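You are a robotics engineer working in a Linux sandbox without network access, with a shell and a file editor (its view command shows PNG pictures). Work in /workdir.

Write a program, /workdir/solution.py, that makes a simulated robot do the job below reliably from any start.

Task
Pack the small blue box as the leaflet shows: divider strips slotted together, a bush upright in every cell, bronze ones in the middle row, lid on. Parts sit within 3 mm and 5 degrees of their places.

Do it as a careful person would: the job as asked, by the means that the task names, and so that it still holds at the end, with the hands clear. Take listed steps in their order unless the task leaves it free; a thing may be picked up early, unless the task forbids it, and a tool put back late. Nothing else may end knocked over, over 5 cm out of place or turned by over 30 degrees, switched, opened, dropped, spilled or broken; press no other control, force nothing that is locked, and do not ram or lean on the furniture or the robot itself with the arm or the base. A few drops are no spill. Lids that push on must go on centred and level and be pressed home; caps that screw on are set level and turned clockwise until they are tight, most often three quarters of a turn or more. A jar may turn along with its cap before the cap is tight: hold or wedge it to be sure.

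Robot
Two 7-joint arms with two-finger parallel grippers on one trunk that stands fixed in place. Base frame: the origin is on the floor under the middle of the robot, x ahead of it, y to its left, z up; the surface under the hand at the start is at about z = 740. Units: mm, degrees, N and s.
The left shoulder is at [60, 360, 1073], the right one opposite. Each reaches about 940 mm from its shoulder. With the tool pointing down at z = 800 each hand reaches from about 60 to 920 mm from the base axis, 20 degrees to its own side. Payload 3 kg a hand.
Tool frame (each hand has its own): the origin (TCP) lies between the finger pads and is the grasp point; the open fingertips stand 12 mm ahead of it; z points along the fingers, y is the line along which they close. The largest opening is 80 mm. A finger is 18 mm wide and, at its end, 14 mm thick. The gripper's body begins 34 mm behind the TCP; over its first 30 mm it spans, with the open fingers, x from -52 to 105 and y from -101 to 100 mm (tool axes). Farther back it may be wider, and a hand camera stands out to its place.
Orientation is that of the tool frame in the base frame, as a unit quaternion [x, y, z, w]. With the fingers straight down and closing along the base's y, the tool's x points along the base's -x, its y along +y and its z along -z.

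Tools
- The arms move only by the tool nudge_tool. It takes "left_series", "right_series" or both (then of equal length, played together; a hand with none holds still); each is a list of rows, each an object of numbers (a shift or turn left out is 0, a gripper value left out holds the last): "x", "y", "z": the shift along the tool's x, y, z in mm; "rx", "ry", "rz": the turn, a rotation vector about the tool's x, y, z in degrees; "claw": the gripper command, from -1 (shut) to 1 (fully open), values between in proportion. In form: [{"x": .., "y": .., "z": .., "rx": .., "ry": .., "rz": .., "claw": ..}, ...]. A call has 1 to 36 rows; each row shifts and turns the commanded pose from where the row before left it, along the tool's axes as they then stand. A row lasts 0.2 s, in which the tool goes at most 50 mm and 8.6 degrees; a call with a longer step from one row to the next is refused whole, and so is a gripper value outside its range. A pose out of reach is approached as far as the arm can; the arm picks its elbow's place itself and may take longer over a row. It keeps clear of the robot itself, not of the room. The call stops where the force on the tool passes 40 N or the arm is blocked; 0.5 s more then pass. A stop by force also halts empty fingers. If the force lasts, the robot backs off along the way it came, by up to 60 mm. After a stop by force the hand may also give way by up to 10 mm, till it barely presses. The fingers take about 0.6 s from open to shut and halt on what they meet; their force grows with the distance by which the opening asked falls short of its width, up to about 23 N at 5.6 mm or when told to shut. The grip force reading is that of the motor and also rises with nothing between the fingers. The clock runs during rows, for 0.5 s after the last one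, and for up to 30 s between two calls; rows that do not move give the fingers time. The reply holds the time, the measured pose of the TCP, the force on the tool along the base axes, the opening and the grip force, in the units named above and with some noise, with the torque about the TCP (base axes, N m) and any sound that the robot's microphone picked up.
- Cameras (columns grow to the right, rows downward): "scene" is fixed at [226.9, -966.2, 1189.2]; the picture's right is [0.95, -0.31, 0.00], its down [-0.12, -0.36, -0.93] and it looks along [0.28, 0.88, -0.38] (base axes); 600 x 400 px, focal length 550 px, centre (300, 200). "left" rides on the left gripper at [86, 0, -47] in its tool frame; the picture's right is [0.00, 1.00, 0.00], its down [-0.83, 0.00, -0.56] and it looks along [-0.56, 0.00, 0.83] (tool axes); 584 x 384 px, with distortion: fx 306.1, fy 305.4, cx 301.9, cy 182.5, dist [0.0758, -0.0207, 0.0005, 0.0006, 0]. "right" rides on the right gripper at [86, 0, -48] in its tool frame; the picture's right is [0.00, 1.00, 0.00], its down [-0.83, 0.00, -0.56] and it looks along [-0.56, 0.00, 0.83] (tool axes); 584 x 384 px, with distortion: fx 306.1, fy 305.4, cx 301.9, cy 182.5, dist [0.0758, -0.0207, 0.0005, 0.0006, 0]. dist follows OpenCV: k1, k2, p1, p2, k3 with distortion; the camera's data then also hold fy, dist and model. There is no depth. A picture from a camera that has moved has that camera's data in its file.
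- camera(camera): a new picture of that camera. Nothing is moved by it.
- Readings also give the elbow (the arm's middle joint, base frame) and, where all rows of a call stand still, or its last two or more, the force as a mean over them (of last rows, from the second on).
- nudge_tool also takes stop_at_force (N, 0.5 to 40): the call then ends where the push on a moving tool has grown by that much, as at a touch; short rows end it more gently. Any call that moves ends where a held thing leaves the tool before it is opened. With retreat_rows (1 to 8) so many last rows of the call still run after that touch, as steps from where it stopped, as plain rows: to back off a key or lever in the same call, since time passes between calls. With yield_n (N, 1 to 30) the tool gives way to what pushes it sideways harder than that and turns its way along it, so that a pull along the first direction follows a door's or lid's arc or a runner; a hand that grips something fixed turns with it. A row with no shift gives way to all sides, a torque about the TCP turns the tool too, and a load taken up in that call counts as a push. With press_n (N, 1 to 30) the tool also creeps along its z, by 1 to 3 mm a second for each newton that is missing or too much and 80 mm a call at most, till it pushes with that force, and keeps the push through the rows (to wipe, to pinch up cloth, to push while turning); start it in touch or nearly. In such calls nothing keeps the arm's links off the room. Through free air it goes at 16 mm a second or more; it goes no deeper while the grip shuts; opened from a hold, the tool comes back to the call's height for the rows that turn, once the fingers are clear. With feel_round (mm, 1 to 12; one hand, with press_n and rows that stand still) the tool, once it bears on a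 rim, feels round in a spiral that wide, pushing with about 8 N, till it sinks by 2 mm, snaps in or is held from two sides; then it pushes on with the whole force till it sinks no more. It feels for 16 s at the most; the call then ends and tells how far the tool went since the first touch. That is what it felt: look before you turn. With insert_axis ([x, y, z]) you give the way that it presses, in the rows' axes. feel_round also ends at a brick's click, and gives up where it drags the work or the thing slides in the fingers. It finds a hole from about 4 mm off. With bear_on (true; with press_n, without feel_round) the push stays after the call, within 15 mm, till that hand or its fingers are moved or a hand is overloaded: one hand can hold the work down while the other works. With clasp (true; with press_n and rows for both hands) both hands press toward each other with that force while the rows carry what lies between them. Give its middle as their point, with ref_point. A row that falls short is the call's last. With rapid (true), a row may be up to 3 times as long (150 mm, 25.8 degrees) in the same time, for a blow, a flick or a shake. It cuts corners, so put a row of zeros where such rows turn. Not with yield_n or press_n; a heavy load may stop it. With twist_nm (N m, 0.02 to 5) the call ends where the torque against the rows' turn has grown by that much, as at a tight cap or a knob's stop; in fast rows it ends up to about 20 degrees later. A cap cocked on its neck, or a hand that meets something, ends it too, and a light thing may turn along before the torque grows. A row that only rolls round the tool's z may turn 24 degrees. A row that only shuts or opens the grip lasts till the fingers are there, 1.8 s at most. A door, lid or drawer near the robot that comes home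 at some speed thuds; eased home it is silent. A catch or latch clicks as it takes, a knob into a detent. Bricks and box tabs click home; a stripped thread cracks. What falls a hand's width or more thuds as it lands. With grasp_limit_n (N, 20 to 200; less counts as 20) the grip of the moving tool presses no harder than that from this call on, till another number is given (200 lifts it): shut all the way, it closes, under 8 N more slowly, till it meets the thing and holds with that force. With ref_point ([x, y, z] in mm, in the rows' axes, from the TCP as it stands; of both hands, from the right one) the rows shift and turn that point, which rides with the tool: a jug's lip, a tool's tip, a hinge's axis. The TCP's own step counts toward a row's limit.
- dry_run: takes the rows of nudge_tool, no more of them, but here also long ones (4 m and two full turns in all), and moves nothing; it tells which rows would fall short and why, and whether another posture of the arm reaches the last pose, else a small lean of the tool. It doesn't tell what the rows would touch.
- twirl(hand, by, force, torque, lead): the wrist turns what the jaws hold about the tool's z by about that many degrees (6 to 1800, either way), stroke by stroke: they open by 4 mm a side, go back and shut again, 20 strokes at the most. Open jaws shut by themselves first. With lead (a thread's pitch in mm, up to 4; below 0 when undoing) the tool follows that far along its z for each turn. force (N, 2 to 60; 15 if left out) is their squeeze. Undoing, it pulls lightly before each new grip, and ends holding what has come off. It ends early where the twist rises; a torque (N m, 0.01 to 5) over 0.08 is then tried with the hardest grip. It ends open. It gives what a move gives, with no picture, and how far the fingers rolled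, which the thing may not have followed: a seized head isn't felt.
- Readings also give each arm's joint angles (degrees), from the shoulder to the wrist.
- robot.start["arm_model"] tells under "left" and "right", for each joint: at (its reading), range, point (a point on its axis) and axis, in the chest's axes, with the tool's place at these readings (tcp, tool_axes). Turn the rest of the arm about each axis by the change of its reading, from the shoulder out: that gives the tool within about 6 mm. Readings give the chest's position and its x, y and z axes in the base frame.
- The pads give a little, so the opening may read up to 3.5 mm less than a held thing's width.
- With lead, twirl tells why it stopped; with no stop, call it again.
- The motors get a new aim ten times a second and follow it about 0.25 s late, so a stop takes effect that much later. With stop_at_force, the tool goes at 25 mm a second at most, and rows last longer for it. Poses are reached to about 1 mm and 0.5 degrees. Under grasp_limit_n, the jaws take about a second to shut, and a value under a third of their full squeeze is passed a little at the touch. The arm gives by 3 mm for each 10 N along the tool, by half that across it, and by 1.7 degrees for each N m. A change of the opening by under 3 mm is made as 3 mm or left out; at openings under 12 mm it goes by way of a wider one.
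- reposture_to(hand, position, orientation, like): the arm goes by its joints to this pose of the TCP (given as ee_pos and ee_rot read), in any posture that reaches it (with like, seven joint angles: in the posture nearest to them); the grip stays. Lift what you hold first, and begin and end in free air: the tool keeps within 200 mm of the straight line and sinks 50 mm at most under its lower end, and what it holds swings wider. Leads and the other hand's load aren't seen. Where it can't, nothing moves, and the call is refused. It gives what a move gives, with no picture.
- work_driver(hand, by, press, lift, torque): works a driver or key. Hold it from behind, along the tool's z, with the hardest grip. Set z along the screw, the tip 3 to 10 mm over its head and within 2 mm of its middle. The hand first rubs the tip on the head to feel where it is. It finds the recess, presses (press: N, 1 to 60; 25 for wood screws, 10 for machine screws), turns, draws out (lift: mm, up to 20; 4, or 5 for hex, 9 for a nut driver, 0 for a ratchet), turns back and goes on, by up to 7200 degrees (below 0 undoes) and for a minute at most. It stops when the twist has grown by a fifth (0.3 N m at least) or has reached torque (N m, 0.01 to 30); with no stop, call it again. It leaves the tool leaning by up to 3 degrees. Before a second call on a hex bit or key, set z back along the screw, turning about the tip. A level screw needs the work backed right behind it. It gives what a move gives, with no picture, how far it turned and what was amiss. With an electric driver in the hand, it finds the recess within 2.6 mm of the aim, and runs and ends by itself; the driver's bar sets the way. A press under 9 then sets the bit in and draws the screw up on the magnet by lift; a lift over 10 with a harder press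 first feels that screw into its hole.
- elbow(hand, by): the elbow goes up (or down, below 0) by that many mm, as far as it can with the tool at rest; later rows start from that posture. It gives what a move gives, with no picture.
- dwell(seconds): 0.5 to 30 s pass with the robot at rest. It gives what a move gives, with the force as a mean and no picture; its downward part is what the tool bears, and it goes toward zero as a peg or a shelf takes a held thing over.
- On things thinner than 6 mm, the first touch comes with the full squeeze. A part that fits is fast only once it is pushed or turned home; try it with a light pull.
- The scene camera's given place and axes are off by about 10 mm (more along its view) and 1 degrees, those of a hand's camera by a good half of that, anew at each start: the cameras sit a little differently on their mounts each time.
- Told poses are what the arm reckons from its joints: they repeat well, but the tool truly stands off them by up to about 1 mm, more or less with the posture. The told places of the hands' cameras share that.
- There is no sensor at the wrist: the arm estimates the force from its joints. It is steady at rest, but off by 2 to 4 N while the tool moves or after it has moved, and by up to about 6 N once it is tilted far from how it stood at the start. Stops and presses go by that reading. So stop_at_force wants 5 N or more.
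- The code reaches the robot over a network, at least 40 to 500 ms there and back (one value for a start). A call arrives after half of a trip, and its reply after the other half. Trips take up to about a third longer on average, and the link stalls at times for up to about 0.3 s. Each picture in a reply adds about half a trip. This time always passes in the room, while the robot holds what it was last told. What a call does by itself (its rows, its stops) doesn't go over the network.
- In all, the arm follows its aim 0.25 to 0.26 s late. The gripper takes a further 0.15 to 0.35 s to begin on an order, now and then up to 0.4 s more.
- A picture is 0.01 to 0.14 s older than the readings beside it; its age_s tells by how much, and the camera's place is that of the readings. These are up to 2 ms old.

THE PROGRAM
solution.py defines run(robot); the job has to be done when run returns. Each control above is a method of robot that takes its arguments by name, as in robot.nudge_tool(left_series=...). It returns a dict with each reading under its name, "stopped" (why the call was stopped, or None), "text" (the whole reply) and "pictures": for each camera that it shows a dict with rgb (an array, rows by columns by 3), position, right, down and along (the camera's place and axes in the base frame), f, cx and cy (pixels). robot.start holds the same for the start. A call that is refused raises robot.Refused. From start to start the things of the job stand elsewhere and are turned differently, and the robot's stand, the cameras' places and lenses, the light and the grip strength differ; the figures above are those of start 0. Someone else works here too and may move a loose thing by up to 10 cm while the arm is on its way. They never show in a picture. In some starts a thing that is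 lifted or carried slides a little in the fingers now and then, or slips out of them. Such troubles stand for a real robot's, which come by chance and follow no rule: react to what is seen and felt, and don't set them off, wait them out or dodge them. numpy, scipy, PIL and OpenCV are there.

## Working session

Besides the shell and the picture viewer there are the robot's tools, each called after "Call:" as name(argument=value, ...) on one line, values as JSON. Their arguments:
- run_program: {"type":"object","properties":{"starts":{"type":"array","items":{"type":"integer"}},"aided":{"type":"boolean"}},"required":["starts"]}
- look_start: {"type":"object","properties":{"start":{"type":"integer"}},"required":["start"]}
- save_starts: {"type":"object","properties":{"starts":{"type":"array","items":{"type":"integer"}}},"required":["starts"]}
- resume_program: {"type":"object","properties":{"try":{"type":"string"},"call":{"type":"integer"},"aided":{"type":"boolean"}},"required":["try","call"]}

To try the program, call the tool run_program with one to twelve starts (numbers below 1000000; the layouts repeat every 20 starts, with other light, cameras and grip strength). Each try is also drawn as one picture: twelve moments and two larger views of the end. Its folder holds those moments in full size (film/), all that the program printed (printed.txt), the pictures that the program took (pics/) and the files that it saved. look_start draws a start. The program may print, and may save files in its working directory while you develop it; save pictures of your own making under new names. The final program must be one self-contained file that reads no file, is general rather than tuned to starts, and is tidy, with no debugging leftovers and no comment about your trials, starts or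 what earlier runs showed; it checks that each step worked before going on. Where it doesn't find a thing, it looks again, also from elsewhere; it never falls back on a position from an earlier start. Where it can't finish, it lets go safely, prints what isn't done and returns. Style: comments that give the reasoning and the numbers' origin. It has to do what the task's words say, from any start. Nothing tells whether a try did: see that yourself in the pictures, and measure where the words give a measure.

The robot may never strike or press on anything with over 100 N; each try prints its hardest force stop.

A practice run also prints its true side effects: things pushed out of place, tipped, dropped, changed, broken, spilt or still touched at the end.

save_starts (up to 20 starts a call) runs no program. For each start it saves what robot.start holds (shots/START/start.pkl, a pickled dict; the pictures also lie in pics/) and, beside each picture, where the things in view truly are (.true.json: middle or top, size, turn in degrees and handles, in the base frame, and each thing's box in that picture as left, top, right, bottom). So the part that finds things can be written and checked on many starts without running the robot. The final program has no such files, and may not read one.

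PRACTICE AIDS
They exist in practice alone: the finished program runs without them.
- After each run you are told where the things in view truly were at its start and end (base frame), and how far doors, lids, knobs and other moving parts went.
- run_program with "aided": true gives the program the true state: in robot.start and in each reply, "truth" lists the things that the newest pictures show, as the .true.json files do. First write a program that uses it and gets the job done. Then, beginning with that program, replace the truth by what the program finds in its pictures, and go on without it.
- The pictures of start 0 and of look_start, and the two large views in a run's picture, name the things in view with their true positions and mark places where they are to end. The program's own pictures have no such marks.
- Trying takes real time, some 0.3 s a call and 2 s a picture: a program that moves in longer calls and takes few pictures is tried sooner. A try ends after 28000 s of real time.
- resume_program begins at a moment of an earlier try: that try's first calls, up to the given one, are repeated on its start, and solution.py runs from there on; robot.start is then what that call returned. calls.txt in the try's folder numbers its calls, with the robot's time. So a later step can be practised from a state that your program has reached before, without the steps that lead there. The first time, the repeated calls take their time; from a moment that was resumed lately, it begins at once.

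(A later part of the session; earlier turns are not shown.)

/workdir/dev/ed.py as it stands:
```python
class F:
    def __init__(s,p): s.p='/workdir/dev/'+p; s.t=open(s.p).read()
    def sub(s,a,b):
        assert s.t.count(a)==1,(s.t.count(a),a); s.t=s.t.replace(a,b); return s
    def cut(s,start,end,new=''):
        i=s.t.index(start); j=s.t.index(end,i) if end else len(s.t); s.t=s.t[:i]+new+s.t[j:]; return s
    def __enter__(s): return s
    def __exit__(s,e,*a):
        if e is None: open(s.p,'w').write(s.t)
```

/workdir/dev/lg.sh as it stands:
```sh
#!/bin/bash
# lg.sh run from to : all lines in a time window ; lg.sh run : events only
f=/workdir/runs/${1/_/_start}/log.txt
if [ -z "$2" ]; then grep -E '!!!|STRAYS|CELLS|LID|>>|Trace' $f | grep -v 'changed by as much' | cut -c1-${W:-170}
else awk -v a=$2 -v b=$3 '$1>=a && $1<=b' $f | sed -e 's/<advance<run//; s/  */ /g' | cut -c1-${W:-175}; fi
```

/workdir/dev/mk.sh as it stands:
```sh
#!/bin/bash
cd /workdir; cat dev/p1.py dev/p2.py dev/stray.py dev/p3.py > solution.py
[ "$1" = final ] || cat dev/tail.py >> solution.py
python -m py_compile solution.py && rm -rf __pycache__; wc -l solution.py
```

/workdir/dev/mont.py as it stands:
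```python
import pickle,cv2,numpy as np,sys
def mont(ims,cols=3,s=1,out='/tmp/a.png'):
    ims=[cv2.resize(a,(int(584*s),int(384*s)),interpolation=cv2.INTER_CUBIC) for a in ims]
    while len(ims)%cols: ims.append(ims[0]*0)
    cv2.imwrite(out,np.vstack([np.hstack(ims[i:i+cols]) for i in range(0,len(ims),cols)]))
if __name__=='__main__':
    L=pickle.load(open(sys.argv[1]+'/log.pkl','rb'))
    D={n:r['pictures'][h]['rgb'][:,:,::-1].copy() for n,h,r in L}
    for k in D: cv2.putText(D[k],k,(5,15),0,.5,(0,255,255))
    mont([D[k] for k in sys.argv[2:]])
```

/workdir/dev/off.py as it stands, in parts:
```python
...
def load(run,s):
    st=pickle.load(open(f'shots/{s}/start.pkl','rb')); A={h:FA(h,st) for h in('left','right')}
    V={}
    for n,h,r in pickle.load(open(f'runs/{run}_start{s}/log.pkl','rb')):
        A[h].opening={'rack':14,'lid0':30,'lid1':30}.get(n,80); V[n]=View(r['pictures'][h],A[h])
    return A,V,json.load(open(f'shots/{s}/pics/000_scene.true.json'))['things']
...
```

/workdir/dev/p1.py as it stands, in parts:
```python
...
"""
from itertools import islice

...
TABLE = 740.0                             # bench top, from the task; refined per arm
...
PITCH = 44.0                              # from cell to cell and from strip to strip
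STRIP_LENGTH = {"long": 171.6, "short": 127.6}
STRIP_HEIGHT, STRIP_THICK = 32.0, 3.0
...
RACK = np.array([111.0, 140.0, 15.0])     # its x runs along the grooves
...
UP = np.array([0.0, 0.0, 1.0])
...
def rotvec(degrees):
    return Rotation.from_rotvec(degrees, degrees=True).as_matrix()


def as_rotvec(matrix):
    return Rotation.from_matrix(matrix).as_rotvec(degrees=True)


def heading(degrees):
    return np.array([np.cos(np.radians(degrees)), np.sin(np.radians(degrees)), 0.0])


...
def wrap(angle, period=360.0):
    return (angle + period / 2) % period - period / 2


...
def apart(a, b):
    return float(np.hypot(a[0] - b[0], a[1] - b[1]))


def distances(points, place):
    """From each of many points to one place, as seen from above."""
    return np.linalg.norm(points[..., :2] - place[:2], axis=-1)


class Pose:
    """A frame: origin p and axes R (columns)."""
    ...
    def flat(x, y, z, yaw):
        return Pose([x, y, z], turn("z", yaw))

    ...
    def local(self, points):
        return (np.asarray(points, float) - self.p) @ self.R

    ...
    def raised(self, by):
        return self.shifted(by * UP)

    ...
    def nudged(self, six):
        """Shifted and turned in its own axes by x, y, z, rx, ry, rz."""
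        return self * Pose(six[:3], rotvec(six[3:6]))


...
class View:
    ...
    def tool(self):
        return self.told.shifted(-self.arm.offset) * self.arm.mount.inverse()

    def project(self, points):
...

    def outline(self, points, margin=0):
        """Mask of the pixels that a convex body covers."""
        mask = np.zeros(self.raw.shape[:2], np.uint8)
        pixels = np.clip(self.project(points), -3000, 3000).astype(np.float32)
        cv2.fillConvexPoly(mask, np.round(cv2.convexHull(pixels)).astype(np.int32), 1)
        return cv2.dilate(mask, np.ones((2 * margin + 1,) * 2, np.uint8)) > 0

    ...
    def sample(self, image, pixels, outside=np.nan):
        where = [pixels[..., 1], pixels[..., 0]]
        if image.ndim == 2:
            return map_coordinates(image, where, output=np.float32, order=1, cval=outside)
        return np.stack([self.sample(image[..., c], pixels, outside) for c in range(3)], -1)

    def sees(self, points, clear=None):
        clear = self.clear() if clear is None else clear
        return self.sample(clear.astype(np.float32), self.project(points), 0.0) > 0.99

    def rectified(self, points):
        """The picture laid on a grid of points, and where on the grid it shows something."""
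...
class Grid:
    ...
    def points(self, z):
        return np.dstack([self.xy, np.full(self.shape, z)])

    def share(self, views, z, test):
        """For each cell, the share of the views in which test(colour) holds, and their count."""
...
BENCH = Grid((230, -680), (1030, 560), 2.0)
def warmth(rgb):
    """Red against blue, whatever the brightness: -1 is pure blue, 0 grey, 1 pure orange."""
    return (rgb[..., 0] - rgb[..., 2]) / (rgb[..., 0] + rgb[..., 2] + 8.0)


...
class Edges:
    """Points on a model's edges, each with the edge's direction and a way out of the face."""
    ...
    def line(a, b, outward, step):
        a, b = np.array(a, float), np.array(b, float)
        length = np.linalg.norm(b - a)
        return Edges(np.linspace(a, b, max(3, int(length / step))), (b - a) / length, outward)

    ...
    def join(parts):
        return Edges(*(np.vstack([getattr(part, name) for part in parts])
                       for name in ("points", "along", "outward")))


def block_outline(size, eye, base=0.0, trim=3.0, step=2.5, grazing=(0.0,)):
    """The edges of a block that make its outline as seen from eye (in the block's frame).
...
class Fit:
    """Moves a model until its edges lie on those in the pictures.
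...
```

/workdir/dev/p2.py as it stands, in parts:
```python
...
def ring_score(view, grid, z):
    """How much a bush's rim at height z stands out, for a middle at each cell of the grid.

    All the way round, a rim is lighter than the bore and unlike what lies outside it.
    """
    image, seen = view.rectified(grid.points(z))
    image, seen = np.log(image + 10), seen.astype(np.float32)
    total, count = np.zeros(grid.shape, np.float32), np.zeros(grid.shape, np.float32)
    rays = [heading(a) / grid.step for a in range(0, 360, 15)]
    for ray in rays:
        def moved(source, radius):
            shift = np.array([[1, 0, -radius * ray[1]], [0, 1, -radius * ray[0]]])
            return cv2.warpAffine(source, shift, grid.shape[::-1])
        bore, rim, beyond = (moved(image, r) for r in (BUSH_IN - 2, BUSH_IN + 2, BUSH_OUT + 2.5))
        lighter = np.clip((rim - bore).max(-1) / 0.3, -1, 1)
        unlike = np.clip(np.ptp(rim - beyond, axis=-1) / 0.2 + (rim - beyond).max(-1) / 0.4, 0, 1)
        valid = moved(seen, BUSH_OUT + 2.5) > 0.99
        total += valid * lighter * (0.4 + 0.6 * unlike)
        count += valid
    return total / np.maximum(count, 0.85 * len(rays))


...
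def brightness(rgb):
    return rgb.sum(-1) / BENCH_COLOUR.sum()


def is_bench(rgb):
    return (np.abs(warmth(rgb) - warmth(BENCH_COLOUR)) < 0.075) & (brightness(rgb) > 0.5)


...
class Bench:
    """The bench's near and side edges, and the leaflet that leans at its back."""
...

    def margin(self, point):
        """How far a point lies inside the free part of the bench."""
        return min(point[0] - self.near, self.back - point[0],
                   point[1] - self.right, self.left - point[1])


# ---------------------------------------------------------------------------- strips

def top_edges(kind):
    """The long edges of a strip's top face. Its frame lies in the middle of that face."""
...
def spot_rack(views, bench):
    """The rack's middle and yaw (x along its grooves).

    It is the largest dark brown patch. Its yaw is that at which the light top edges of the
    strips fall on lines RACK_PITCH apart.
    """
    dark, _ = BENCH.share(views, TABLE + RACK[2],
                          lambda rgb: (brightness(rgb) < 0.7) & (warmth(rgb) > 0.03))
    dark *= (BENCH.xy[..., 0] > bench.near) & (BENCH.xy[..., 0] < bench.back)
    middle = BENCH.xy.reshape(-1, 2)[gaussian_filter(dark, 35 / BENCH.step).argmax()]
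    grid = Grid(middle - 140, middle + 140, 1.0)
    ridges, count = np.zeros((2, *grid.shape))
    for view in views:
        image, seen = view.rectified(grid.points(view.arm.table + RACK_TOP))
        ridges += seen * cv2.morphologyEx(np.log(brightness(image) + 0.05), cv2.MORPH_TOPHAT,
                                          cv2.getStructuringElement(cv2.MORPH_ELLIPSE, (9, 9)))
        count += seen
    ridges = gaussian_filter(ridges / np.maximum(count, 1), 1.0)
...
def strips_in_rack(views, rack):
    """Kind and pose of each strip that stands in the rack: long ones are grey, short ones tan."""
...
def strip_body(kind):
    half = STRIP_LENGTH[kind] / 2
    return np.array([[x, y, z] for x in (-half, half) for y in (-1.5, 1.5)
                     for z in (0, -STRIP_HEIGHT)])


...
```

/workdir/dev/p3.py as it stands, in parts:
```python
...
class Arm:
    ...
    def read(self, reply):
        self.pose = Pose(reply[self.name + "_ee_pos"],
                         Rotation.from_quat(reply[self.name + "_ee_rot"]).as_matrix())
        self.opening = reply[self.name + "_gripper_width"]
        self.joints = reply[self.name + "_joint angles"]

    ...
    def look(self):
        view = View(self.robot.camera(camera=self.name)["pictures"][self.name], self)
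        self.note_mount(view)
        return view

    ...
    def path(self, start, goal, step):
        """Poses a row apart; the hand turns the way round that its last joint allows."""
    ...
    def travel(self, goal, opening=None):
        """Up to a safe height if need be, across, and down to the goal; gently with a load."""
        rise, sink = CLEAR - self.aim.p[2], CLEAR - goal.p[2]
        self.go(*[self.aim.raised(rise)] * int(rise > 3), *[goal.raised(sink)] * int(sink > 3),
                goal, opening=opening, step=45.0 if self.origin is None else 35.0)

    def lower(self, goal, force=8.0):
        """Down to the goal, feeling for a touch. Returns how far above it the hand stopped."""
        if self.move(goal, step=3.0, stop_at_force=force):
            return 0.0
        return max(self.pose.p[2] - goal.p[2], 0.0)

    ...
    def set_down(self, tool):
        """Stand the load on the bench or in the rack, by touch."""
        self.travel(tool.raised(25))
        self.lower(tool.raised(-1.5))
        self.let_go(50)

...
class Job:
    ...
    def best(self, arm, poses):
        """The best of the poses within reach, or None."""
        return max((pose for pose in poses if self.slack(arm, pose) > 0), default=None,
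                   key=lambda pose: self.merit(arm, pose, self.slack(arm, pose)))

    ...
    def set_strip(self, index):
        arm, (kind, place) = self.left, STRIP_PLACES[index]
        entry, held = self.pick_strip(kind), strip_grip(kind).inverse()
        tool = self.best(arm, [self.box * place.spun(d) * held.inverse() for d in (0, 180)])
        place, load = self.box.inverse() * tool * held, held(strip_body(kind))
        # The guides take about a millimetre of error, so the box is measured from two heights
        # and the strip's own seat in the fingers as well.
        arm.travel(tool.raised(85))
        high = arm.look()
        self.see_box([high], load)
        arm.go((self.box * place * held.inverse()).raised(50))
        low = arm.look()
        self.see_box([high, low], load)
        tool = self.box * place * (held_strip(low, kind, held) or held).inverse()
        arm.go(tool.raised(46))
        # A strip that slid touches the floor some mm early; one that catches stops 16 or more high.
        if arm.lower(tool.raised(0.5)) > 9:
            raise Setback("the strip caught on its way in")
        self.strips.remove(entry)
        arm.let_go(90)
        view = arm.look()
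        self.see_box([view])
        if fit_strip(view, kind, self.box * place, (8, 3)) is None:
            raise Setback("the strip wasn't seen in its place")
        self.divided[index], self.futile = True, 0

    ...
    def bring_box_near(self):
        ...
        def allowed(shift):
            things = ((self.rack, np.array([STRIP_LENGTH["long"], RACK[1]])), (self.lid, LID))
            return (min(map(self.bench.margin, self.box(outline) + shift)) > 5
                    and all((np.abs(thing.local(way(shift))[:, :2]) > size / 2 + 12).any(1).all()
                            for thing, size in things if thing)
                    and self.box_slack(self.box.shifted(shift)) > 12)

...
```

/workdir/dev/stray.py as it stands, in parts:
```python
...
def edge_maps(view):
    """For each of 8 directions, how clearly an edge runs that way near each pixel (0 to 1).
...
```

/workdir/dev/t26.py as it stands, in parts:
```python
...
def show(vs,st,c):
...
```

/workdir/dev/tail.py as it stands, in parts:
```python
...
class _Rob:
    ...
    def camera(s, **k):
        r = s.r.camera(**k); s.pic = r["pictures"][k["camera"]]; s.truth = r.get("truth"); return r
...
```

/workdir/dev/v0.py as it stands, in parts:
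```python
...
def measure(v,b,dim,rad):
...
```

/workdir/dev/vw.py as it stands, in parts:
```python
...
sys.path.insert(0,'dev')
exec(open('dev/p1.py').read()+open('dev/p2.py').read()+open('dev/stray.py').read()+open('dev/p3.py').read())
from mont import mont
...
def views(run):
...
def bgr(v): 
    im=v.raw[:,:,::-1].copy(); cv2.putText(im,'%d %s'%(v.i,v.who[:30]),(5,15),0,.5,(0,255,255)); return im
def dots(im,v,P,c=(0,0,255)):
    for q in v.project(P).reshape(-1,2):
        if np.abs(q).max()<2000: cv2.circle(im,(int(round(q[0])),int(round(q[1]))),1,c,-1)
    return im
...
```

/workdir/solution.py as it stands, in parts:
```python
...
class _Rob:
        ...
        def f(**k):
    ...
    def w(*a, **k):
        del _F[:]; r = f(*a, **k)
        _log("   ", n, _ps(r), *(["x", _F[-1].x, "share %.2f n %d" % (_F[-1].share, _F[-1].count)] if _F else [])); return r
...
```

```bash
cd /workdir; mkdir -p /tmp/keep; (cd runs/017_start44/pics && ls | awk -F_ '$1+0>190' | xargs rm -f); cat >> dev/vw.py <<'E'
def ortho(vs,z=TABLE,grid=BENCH):
    tot=np.zeros((*grid.shape,3)); n=np.zeros(grid.shape)
    for v in vs:
        im,seen=v.rectified(grid.points(z)); w=seen/(distances(grid.points(z),v.camera.p)+60)**4; tot+=im*w[...,None]; n+=w
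    return np.ascontiguousarray((tot/np.maximum(n,1e-30)[...,None]).clip(0,255).astype(np.uint8)[::-1,::-1,::-1])
E
cat > /tmp/q.py <<'E'
exec(open('dev/vw.py').read())
V=views('017_start45'); b=Bench(V[:12]); print(b.__dict__)
cv2.imwrite('/tmp/a.png',cv2.resize(ortho(V[:12],755),None,fx=1.4,fy=1.4))
E
python /tmp/q.py; W=330 dev/lg.sh 017_45 0 500 | grep -E 'STOCK' | sed 's/np.float32//g; s/, /,/g' | cut -c1-300 | head -2
```

```text
{'near': np.float64(508.0), 'right': np.float64(-636.0), 'left': np.float64(558.0), 'back': np.float64(906.0), 'leaflet': (np.float64(-297.0), np.float64(153.0))}
 77.2 STOCK [('s',547,-268,(0.27)),('s',696,-283,(0.29)),('s',573,-96,(0.29)),('b',741,-158,(0.79)),('s',830,-47,(0.28)),('s',570,-349,(0.3)),('b',643,-221,(0.74)),('b',696,-413,(0.72)),('s',675,-110,(0.3)
 135.0 STOCK [('b',695,-413,(0.77)),('s',547,-268,(0.27)),('s',573,-96,(0.3)),('b',573,-209,(0.75)),('b',740,-157,(0.74)),('b',643,-221,(0.73)),('s',570,-349,(0.29)),('s',696,-282,(0.28)),('s',884,-326,(0.
```

View /tmp/a.png

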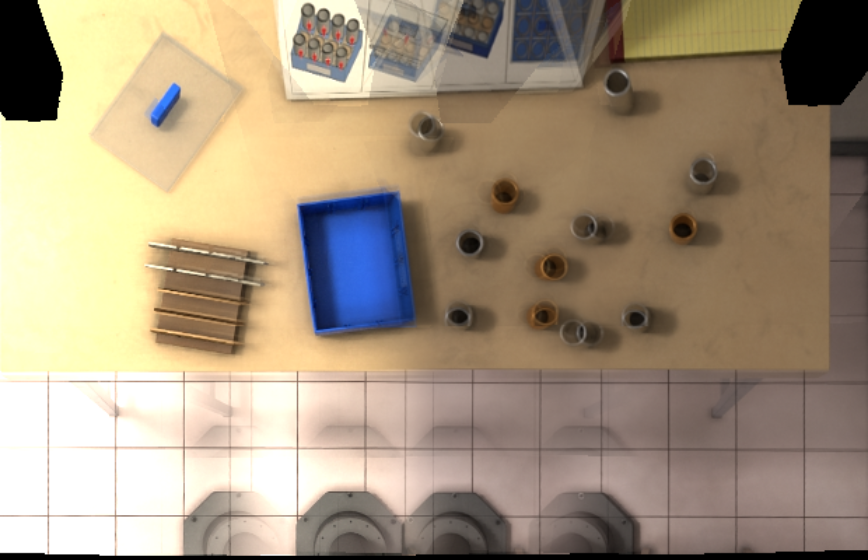

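```bash
cd /workdir; cat > /tmp/e.py <<'E'
exec(open('/workdir/dev/ed.py').read())
with F('p2.py') as f:
    f.cut('    dark, _ = BENCH.share(views, TABLE + RACK[2],','    middle = BENCH.xy.reshape','''    def is_dark(rgb):
        # The light is uneven, so the bench within 90 mm sets the measure.
        light = brightness(rgb) * is_bench(rgb)
        around = cv2.morphologyEx(light, cv2.MORPH_CLOSE, np.ones((91, 91)))
        return (brightness(rgb) < 0.68 * around) & (warmth(rgb) > 0.03)

    dark, _ = BENCH.share(views, TABLE + RACK[2], is_dark)
    dark *= bench.margin(BENCH.xy) > 5
''')
    f.cut('    def margin(self, point):','\n\n# ---------------------------------------------------------------------------- strips','''    def margin(self, points):
        """How far points lie inside the free part of the bench."""
        x, y = points[..., 0], points[..., 1]
        return np.min([x - self.near, self.back - x, y - self.right, self.left - y], axis=0)
''')
with F('p3.py') as f:
    f.sub("min(map(self.bench.margin, self.box(outline) + shift)) > 5","self.bench.margin(self.box(outline) + shift).min() > 5")
    f.sub('''        # A strip that slid touches the floor some mm early; one that catches stops 16 or more high.
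        if arm.lower(tool.raised(0.5)) > 9:''','''        # A strip that slid in the fingers touches the floor up to 20 early; one that catches on
        # a guide or another strip stops 30 or more high.
        if arm.lower(tool.raised(0.5)) > 24:''')
    f.sub('''        self.travel(tool.raised(25))
        self.lower(tool.raised(-1.5))''','''        self.travel(tool.raised(35))
        self.lower(tool.raised(-1.5))''')
E
python /tmp/e.py; cat > dev/t33.py <<'E'
exec(open('dev/vw.py').read())
import glob
runs=[r[5:-10] for r in sorted(glob.glob('runs/01[0357]_*/views.pkl'))][int(sys.argv[1])::2]
for run in runs:
    V=views(run); b=Bench(V[:12]); r=spot_rack(V[:12],b)
    T=[t for v in V[:6] for t in v.truth if 'divider' in t['name']]
    if not T: continue
    c=np.mean(list({tuple(t['centre']) for t in T}),0)
    print(run.replace('start',''),'%.0f'%apart(r.p,c),'%.0f'%wrap(r.yaw-T[0]['yaw'],180),''.join(k[0] for k,p in strips_in_rack(V[:12],r)),end=' | ')
E
(python dev/t33.py 0 > /tmp/o1 & python dev/t33.py 1 > /tmp/o2; wait); cat /tmp/o1 /tmp/o2; cat > /tmp/q.py <<'E'
exec(open('dev/vw.py').read())
print()
for s in (41,42,43,45,46,47,48,49,50):
    V=views('017_start%d'%s); o=[]
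    for v in V:
        if v.who.startswith('circle<_run') and not V[v.i-1].who.startswith('circle<_run'):
            T={tuple(t['centre']):t for w in V[v.i:v.i+4] for t in w.truth if 'divider' in t['name']}
            o.append('%d: '%v.i+' '.join('%s%s y%d t%d'%(t['name'][0],str([int(x) for x in t['centre']]).replace(' ',''),t['yaw'],t['tilt']) for t in T.values() if t['tilt']>1 or t['centre'][2] not in (760,762)))
    print(s,' | '.join(o))
E
python /tmp/q.py
```

```text
010_0 7 0 sssll | 010_10 6 0 sssll | 010_12 9 0 sssll | 010_3 3 -1 sssll | 013_20 6 0 sssll | 013_23 3 -1 sssll | 013_30 6 0 sssll | 015_33 9 0 sssll | 015_35 11 0 sssll | 015_37 9 0 sssll | 017_41 15 0 sssll | 017_43 3 0 sssll | 010_1 15 0 sssll | 010_11 6 0 sssll | 010_13 9 0 sssll | 010_7 6 0 sssll | 013_21 13 0 sssll | 013_27 8 0 sssll | 013_33 9 0 sssll | 015_34 18 -0 sssll | 015_36 11 0 sssll | 015_40 6 -1 sssll | 017_42 6 0 sssll | 017_45 18 0 sssll | 017_47 8 0 sssll | 017_49 7 -0 sssll | 
41 35:  | 52: 
42 31:  | 48: s[644,23,788] y-152 t90 | 53: s[644,23,788] y-152 t90 s[632,225,757] y-100 t90
43 47:  | 64: s[568,124,757] y-95 t90 | 69: s[569,124,757] y-95 t90
45 101: 
46 46: s[694,-31,776] y3 t0 | 63: s[693,-31,776] y3 t0 s[649,6,783] y-3 t89 | 68: s[693,-31,776] y3 t0 s[649,6,783] y-3 t89
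47 27:  | 44: s[491,150,741] y173 t90 | 49: s[491,150,741] y173 t90 s[489,155,759] y179 t0
48 22:  | 39: l[498,114,801] y-86 t5 | 44: l[516,114,787] y-86 t91 s[452,121,772] y-30 t78
49 50:  | 67: s[593,190,772] y-101 t0
50 27:  | 44: s[423,61,779] y-77 t25 | 49: s[423,61,779] y-77 t25Traceback (most recent call last):
  File "/workdir/dev/t33.py", line 5, in <module>
    V=views(run); b=Bench(V[:12]); r=spot_rack(V[:12],b)
                    ~~~~~^^^^^^^^
  File "<string>", line 609, in __init__
Setback: the leaflet wasn't found
```

```bash
cd /workdir; python dev/vw.py 017_42:49,54 017_43:65 017_46:47,64 017_47:45 017_48:45 017_49:68 017_50:45; cp /tmp/a.png /tmp/b.png; cat > /tmp/q.py <<'E'
exec(open('dev/vw.py').read())
V=views('017_start46'); 
paper,_=BENCH.share(V[:12],TABLE,is_paper); o=ortho(V[:12]); o2=o.copy(); o2[(paper>0.6)[::-1,::-1]]=(0,0,255)
cv2.imwrite('/tmp/a.png',np.vstack([o[:260],o2[:260]])); print(V[0].arm.balance,V[6].arm.balance)
E
python /tmp/q.py
```

```text
[0.94 0.97 0.93] [1. 1. 1.]
```

View /tmp/b.png

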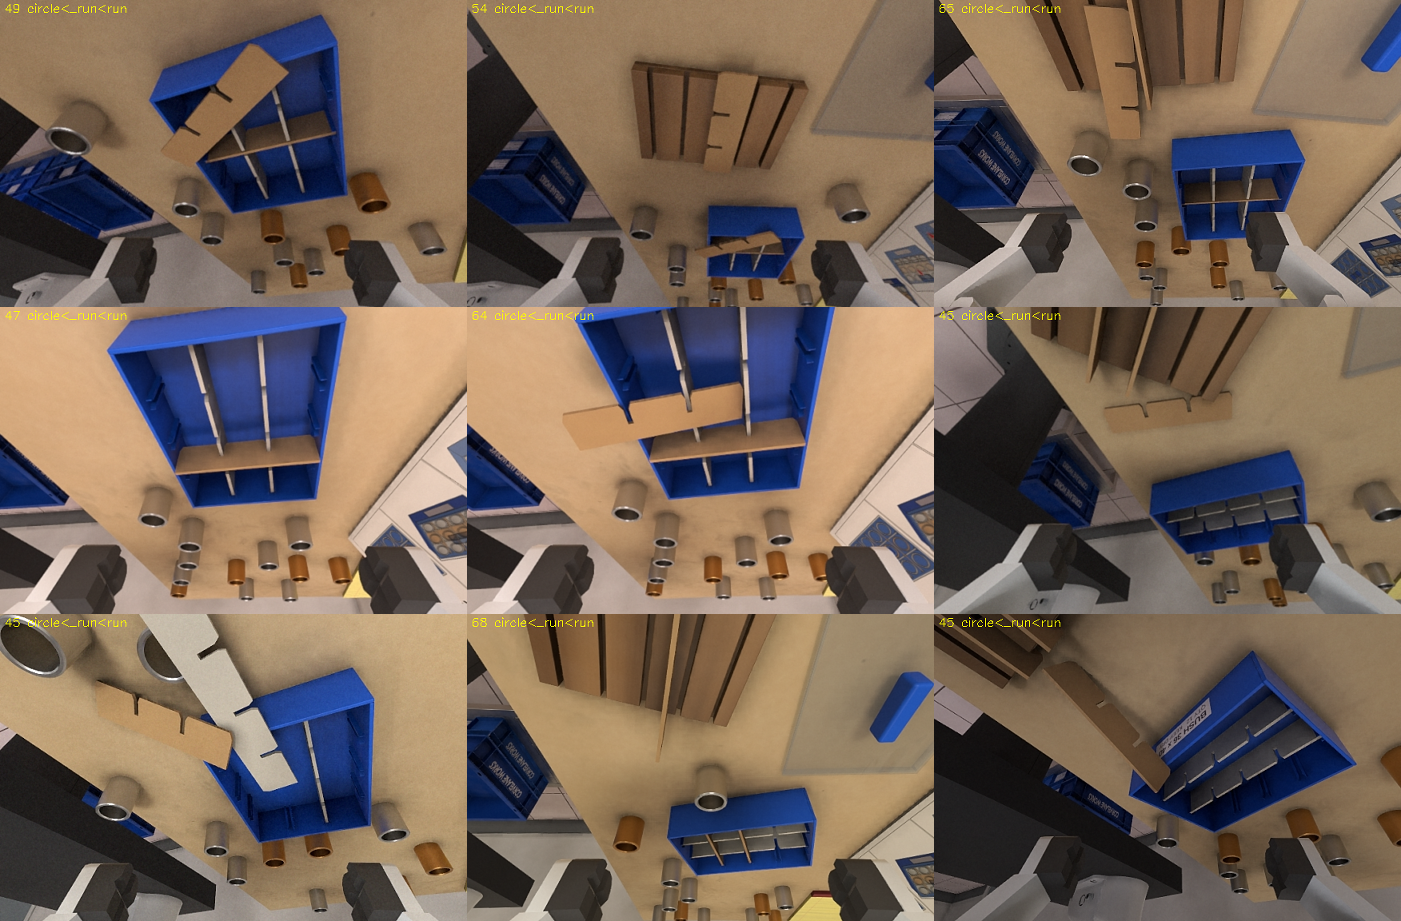

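View /tmp/a.png

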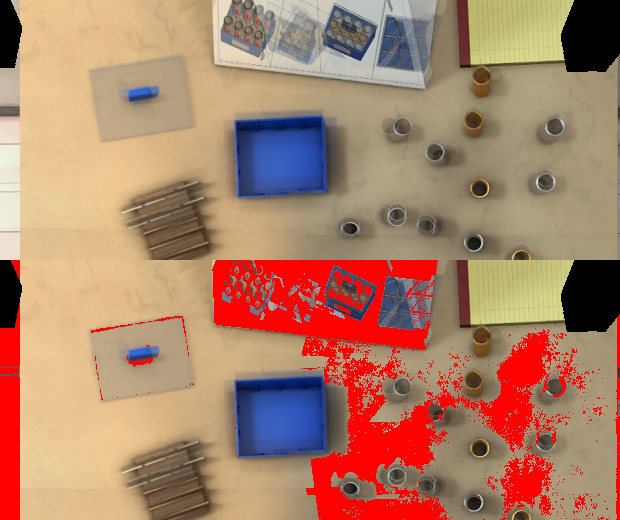

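```bash
cd /workdir; cat > dev/lost.py <<'E'
# ---------------------------------------------------------------------------- fallen strips

def face_edges(kind):
    """A strip's long edges, its ends and its slots' sides, in its middle plane."""
    half, height = STRIP_LENGTH[kind] / 2, STRIP_HEIGHT
    slots, foot = ((-1, 0, 1), 0) if kind == "long" else ((-0.5, 0.5), -height)
    lines = [[([3 - half, 0, z], [half - 3, 0, z], 7.0) for z in (0, -height)],
             [([x, 0, -4], [x, 0, 4 - height], 4.0) for x in (-half, half)],
             [([x * PITCH + s, 0, 0.8 * foot - 3], [x * PITCH + s, 0, 0.2 * foot - 13], 2.5)
              for x in slots for s in (-1.5, 1.5)]]
    return [Edges.join([Edges.line(a, b, UP, step) for a, b, step in part]) for part in lines]


def edge_scores(maps, points, along):
    """How clearly the pictures show an edge through each point that runs that way."""
    total = 0
    for view, layers in maps.items():
        pixels = view.project(points)
        run = view.project(points + along) - pixels
        layer = np.round(np.arctan2(run[..., 1], run[..., 0]) * 8 / np.pi).astype(int) % 8
        u, v = ((pixels[..., i] + 1.5).astype(int).clip(0, layers.shape[2 - i] - 1) for i in (0, 1))
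        total = total + layers[layer, v, u]
    return total / max(len(maps), 2)


def face_scores(maps, kind, origins, axes):
    """For many poses, how well a strip's edges show. Long edges alone are too common."""
    sides, ends, slots = (
        edge_scores(maps, origins[:, None] + part.points @ axes.transpose(0, 2, 1),
                    part.along @ axes.transpose(0, 2, 1)).mean(1) for part in face_edges(kind))
    return (sides ** 2 * ends * slots) ** 0.25


def straight_edges(maps, place):
    """The ends of the straight edges in space that lie low over the bench near a place.

    A line in one picture and a line in another fix an edge; the other pictures test it.
    """
    rays = {}
    for view in maps:
        red, green, blue = np.log(view.rgb + 15).transpose(2, 0, 1)
        lines = np.vstack([
            cv2.createLineSegmentDetector().detect(image.clip(0, 255).astype(np.uint8))[0]
            for image in (130 * (green - 3.6), 128 + 110 * (red - blue))]).reshape(-1, 2, 2)
        rays[view] = view.rays(lines[np.linalg.norm(lines[:, 0] - lines[:, 1], axis=1) > 22])
    found = [np.zeros((0, 2, 3))]
    for a, b in permutations(maps, 2):
        normals = np.cross(rays[b][:, 0], rays[b][:, 1])
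        depth = (normals @ (b.camera.p - a.camera.p)) / (rays[a] @ normals.T + 1e-9)
        ends = (a.camera.p + depth[..., None] * rays[a][:, :, None]).transpose(0, 2, 1, 3)
        run, middle = ends[:, :, 1] - ends[:, :, 0], ends.mean(2) - b.camera.p
        length = np.linalg.norm(run, axis=-1)
        shown = (np.cross(rays[b][:, 0], middle) * np.cross(middle, rays[b][:, 1])).sum(-1) > 0
        found.append(ends[shown & (length > 25) & (length < 180) & (np.abs(run[..., 2]) < 0.7 * length)
                          & (np.abs(ends[..., 2] - TABLE - 42) < 45).all(-1)
                          & (distances(ends.mean(2), place) < 190)])
    ends = np.vstack(found)
    run = ends[:, 1:] - ends[:, :1]
    scores = edge_scores(maps, ends[:, :1] + np.linspace(0, 1, 12)[:, None] * run,
                         run / np.linalg.norm(run, axis=-1, keepdims=True)).mean(1)
    ends = ends[np.argsort(-scores * np.linalg.norm(run[:, 0], axis=1) ** 0.3)][:(scores > 0.3).sum()]
    while len(ends):
        (a, b), way = ends[0], (ends[0, 1] - ends[0, 0]) / np.linalg.norm(ends[0, 1] - ends[0, 0])
        yield a, b
        aside = np.linalg.norm(np.cross(ends - a, way), axis=-1).max(1)
        ends = ends[(aside > 2.5) | (np.linalg.norm(ends.mean(1) - (a + b) / 2, axis=1) > 60)]


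def strip_on_edge(maps, kind, a, b):
    """The best score and pose of a strip that has the piece from a to b in a long edge."""
    length = np.linalg.norm(b - a)
    way, slack = (b - a) / length, max(STRIP_LENGTH[kind] - length, 0) / 2 + 5
    widths = rotvec(np.arange(0, 360, 5)[:, None] * way) @ np.cross(way, UP)
    widths /= np.linalg.norm(widths, axis=1)[:, None]
    other = np.linspace(a, b, 10) + STRIP_HEIGHT * widths[:, None]
    scores = edge_scores(maps, other, way).mean(1) * (other[..., 2].min(1) > TABLE - 3)
    scores *= scores >= maximum_filter(scores, 5, mode="wrap")
    origins, axes = [], []
    for width in widths[np.argsort(-scores)[:3]]:
        for top, up in ((0, -width), (STRIP_HEIGHT, width)):
            for slide in np.arange(-slack, slack, 2.5):
                origins.append((a + b) / 2 + slide * way + top * width)
            axes += [np.array([way, np.cross(up, way), up]).T] * (len(origins) - len(axes))
    scores = face_scores(maps, kind, np.array(origins), np.array(axes))
    return scores.max(), Pose(origins[scores.argmax()], axes[scores.argmax()])


def plainness(views, kind, pose):
    """The share of a supposed strip's face that has a strip's colour and one shade."""
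    half, shares = STRIP_LENGTH[kind] / 2 - 5, []
    rows = (-21, -27) if kind == "long" else (-5, -11)      # clear of the slots
    points = pose([[x, 0, z] for x in np.linspace(-half, half, 25) for z in rows])
    for view in views:
        eye, seen = pose.local(view.camera.p), view.sees(points)
        if abs(eye[1]) > 0.25 * np.linalg.norm(eye) and seen.mean() > 0.5:
            colours = view.sample(view.rgb, view.project(points[seen]))
            light, tint = np.log(brightness(colours) + 0.05), warmth(colours)
            shares.append(np.mean((np.abs(light - np.median(light)) < 0.2)
                                  & (np.abs(tint - (0.06 if kind == "long" else 0.32)) < 0.16)))
    return np.mean(sorted(shares)[-2:]) if shares else 0.5


def same_place(strip, other, along=40.0):
    """Whether two poses of standing strips are the same, but for a shift along them."""
    x, y, z = other.local(strip([[-40, 0, -STRIP_HEIGHT / 2], [40, 0, -STRIP_HEIGHT / 2]])).T
    return (abs(x.mean()) < along and np.abs(y).max() < 6 and abs(strip.R[2, 2]) > 0.95
            and np.abs(z + STRIP_HEIGHT / 2).max() < 4.5)


def find_strip(views, kind, place, others):
    """Quality (up to 2) and pose of the likeliest strips near a place, however they lie."""
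    maps = {view: edge_maps(view) for view in views}
    guesses = [strip_on_edge(maps, kind, a, b) for a, b in islice(straight_edges(maps, place), 250)]
    guesses = [(score * (0.5 + plainness(views, kind, pose)), pose) for score, pose in guesses
               if not any(same_place(pose, other) for other in others)]
    size, found = np.array([STRIP_LENGTH[kind], STRIP_THICK, STRIP_HEIGHT]), []
    for _, guess in sorted(guesses, key=lambda guess: -guess[0])[:12]:
        fit = Fit(views, lambda x, _: guess.nudged(x),
                  lambda eye: block_outline(size, eye, -STRIP_HEIGHT, step=3.0), any_border,
                  [0] * 6, [3, 3, 3, 8, 3, 3], (5, 3, 2), least=3, snug=1.2)
        pose = guess.nudged(fit.x)
        if not any(same_place(pose, other) for other in others):
            score = face_scores(maps, kind, pose.p[None], pose.R[None])[0]
            found.append(((score + fit.share) * plainness(views, kind, pose) ** 0.5, pose))
    return sorted(found, key=lambda strip: -strip[0])
E
cat > /tmp/e.py <<'E'
exec(open('/workdir/dev/ed.py').read())
with F('p1.py') as f:
    f.sub("from itertools import islice","from itertools import islice, permutations")
    f.sub('''    def outline(self, points, margin=0):''','''    def rays(self, pixels):
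        """The directions in which these pixels look."""
        plane = cv2.undistortPoints(((pixels - self.centre) / self.f).reshape(-1, 1, 2),
                                    np.eye(3), self.dist).reshape(pixels.shape)
        return np.insert(plane, 2, 1.0, axis=-1) @ self.camera.R.T

    def outline(self, points, margin=0):''')
with F('vw.py') as f:
    f.sub("+open('dev/p3.py').read())","+open('dev/lost.py').read()+open('dev/p3.py').read())")
with F('mk.sh') as f: f.sub("dev/stray.py","dev/stray.py dev/lost.py")
E
python /tmp/e.py; cat > dev/t34.py <<'E'
exec(open('dev/vw.py').read())
CASES=[('017_start42',48,(644,23,788)),('017_start42',53,(632,225,757)),('017_start43',64,(568,124,757)),('017_start46',46,(694,-31,776)),('017_start46',63,(649,6,783)),('017_start47',44,(491,150,741)),('017_start47',49,(489,155,759)),('017_start48',39,(498,114,801)),('017_start48',44,(516,114,787)),('017_start48',44,(452,121,772)),('017_start49',67,(593,190,772)),('017_start50',44,(423,61,779)),('015_start34',-1,None),('015_start36',-1,None)]
def tpose(t): return Pose.flat(*t['centre'][:2],t['centre'][2]+16,t['yaw'])
ims=[]
for n,(run,i,c) in list(enumerate(CASES))[int(sys.argv[1])::2]:
    V=views(run)
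    if i<0: i=max(v.i for v in V if v.who.startswith('circle'))-3
    vs=V[i:i+4]; T=list({tuple(t['centre']):t for v in vs for t in v.truth if 'divider' in t['name']}.values())
    me=min(T,key=lambda t:np.linalg.norm(np.array(t['centre'])-c)) if c else max(T,key=lambda t:t['tilt']+abs(t['centre'][2]-761))
    kind=me['name'].split()[0]; t0=time.time()
    place=np.mean([v.camera.p+v.camera.R[:,2]*220 for v in vs],0)
    F_=find_strip(vs,kind,place,[tpose(t) for t in T if t is not me and t['tilt']<2])
    err=lambda p:np.linalg.norm(p([0,0,-16])-me['centre'])
    print(n,run[:3],run[9:],kind,me['tilt'],'%.1fs'%(time.time()-t0),' '.join('%.2f/%.0f/t%.0f'%(q,err(p),np.degrees(np.arccos(p.R[2,2]))) for q,p in F_[:2]),'| wrong:',next(('%.2f'%q for q,p in F_ if err(p)>6),''))
    if F_:
        v=max(vs,key=lambda v:v.sees(F_[0][1](strip_body(kind))).sum()+abs(F_[0][1].local(v.camera.p)[1])/300); im=dots(bgr(v),v,F_[0][1](Edges.join(face_edges(kind)).points)); cv2.imwrite('/tmp/c%02d.png'%n,im)
E
(python dev/t34.py 0 > /tmp/o1 2>&1 & python dev/t34.py 1 > /tmp/o2 2>&1; wait); cat /tmp/o1 /tmp/o2 | sort -n
```

```text
0 017 42 short 90 4.1s 1.81/2/t87 1.81/2/t87 | wrong: 
1 017 42 short 90 4.0s 1.78/2/t87 1.78/2/t86 | wrong: 
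2 017 43 short 90 3.8s 1.77/1/t95 1.77/1/t95 | wrong: 1.50
3 017 46 short 0 4.1s 1.76/1/t1 1.76/1/t1 | wrong: 
4 017 46 short 89 3.9s 1.73/1/t89 1.72/1/t89 | wrong: 1.48
5 017 47 short 90 3.7s 1.64/1/t95 1.63/1/t95 | wrong: 1.43
6 017 47 short 0 3.6s 1.55/5/t2 1.54/5/t2 | wrong: 1.40
7 017 48 long 5 5.3s 1.75/1/t5 1.75/1/t5 | wrong: 
8 017 48 long 91 5.4s 1.63/1/t89 1.63/1/t89 | wrong: 1.08
9 017 48 short 78 4.0s 1.63/1/t78 1.58/1/t73 | wrong: 1.05
10 017 49 short 0 3.6s 1.79/5/t3 1.78/5/t3 | wrong: 1.67
11 017 50 short 25 3.7s 1.76/1/t25 1.75/1/t25 | wrong: 1.06
12 015 34 long 89 5.4s 1.77/1/t87 1.76/1/t87 | wrong: 
13 015 36 long 0 4.7s 1.66/2/t0 1.65/2/t0 | wrong: 
```

```bash
cd /workdir; python - <<'E'
import cv2,sys
sys.path.insert(0,'dev')
from mont import mont
mont([cv2.imread('/tmp/c%02d.png'%n) for n in (1,2,5,6,9,10,11,12,13)],cols=3,s=.8)
E
```

```text
(no output)
```

View /tmp/a.png

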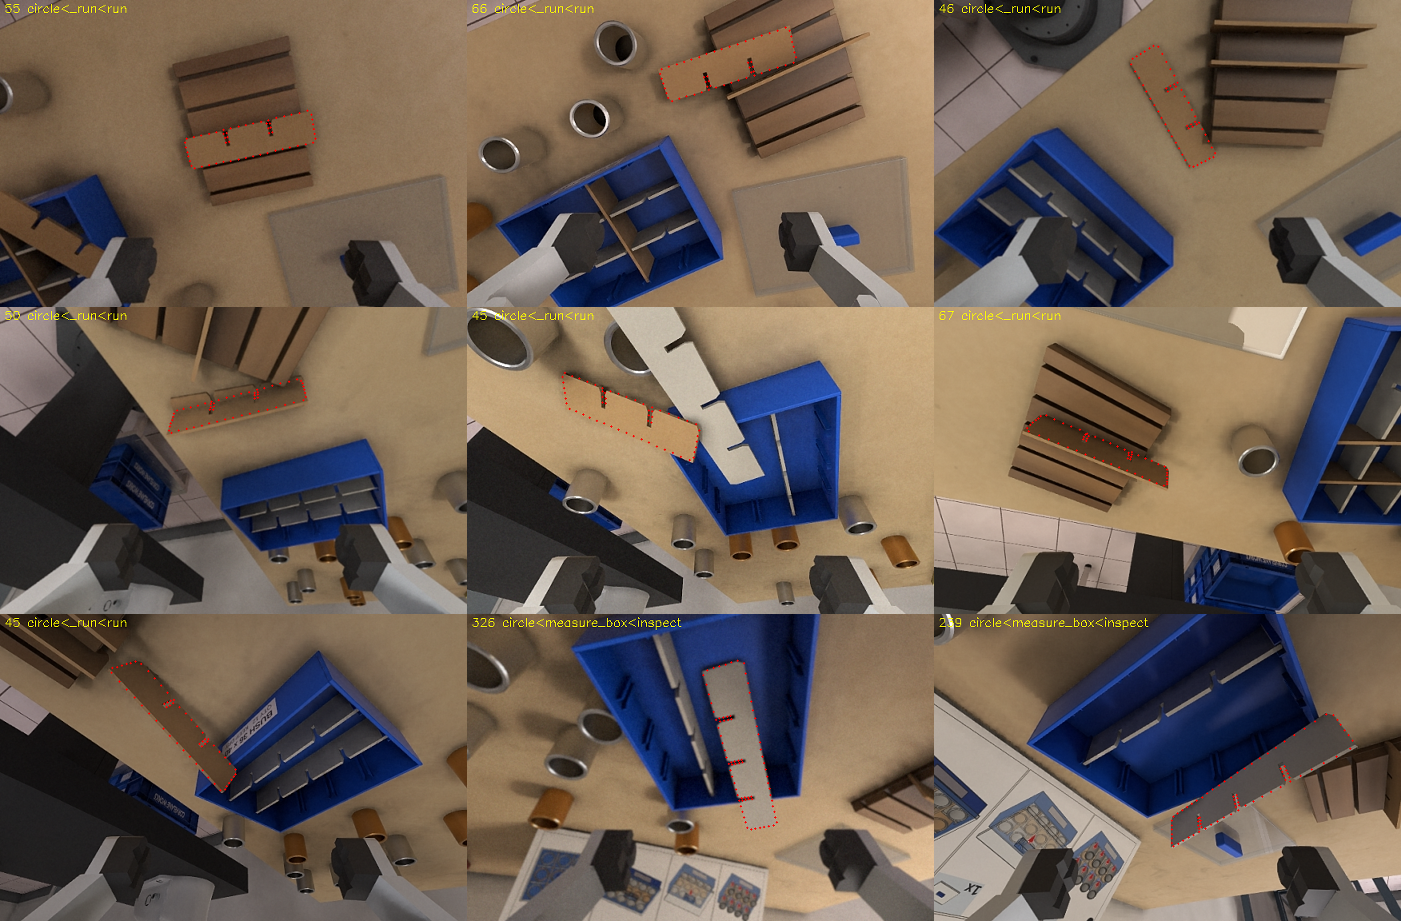

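```bash
cd /workdir; cat > /tmp/ik.py <<'E'
exec(open('dev/vw.py').read())
from scipy.optimize import least_squares
m=pickle.load(open('shots/0/start.pkl','rb'))['arm_model']['right']
def fk(q):
    T=Pose(m['tcp'],np.array(m['tool_axes']).T)
    for i in range(6,-1,-1):
        R=rotvec(np.array(m['axis'][i])*(q[i]-m['at'][i])); p=np.array(m['point'][i]); T=Pose(p-R@p,R)*T
    return T.raised(1073)
lo,hi=np.array(m['range']).T; like=np.array([-13,15,0,110,0,55,-13.])
for P in ([520,0,980],[560,0,950]):
  for d in (45,70,90):
    for s in (1,-1):
        z=heading(d); y=s*UP; G=Pose(P,np.array([np.cross(y,z),y,z]).T); best=None
        for k in range(8):
            q0=(like+np.random.default_rng(k).normal(0,40,7)).clip(lo+1,hi-1)
            r=least_squares(lambda q:np.r_[fk(q).p-G.p,3*as_rotvec(fk(q).R.T@G.R),0.003*(q-like)],q0,bounds=(lo,hi))
            if best is None or r.cost<best.cost: best=r
        print(P,d,s,np.round(best.x),'margin %.0f'%np.minimum(best.x-lo,hi-best.x).min(),'%.2f'%best.cost)
E
python /tmp/ik.py
```

```text
[520, 0, 980] 45 1 [ -36.   26.   68.  143.  164.   58. -106.] margin 0 0.19
[520, 0, 980] 45 -1 [-49.  58.  78. 140. 161.  48.  45.] margin 3 0.18
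[520, 0, 980] 70 1 [  3.  14.  23. 139. 131.  67. -73.] margin 33 0.10
[520, 0, 980] 70 -1 [-15.  17.  41. 139. 129.  63. 104.] margin 15 0.15
[520, 0, 980] 90 1 [ -7.  21.  28. 131. 103.  72. -63.] margin 43 0.07
[520, 0, 980] 90 -1 [-14.  23.  35. 130. 101.  69. 117.] margin 2 0.13
[560, 0, 950] 45 1 [ 10.  19.  22. 137. 164.  64. -90.] margin 0 0.16
[560, 0, 950] 45 -1 [-42.  54.  70. 134. 156.  49.  54.] margin 8 0.16
[560, 0, 950] 70 1 [ -0.  23.  24. 131. 127.  65. -74.] margin 37 0.10
[560, 0, 950] 70 -1 [-27.  34.  52. 129. 121.  53.  98.] margin 21 0.14
[560, 0, 950] 90 1 [-12.  32.  33. 122.  97.  68. -63.] margin 52 0.06
[560, 0, 950] 90 -1 [-16.  33.  37. 122.  95.  65. 116.] margin 3 0.13
```

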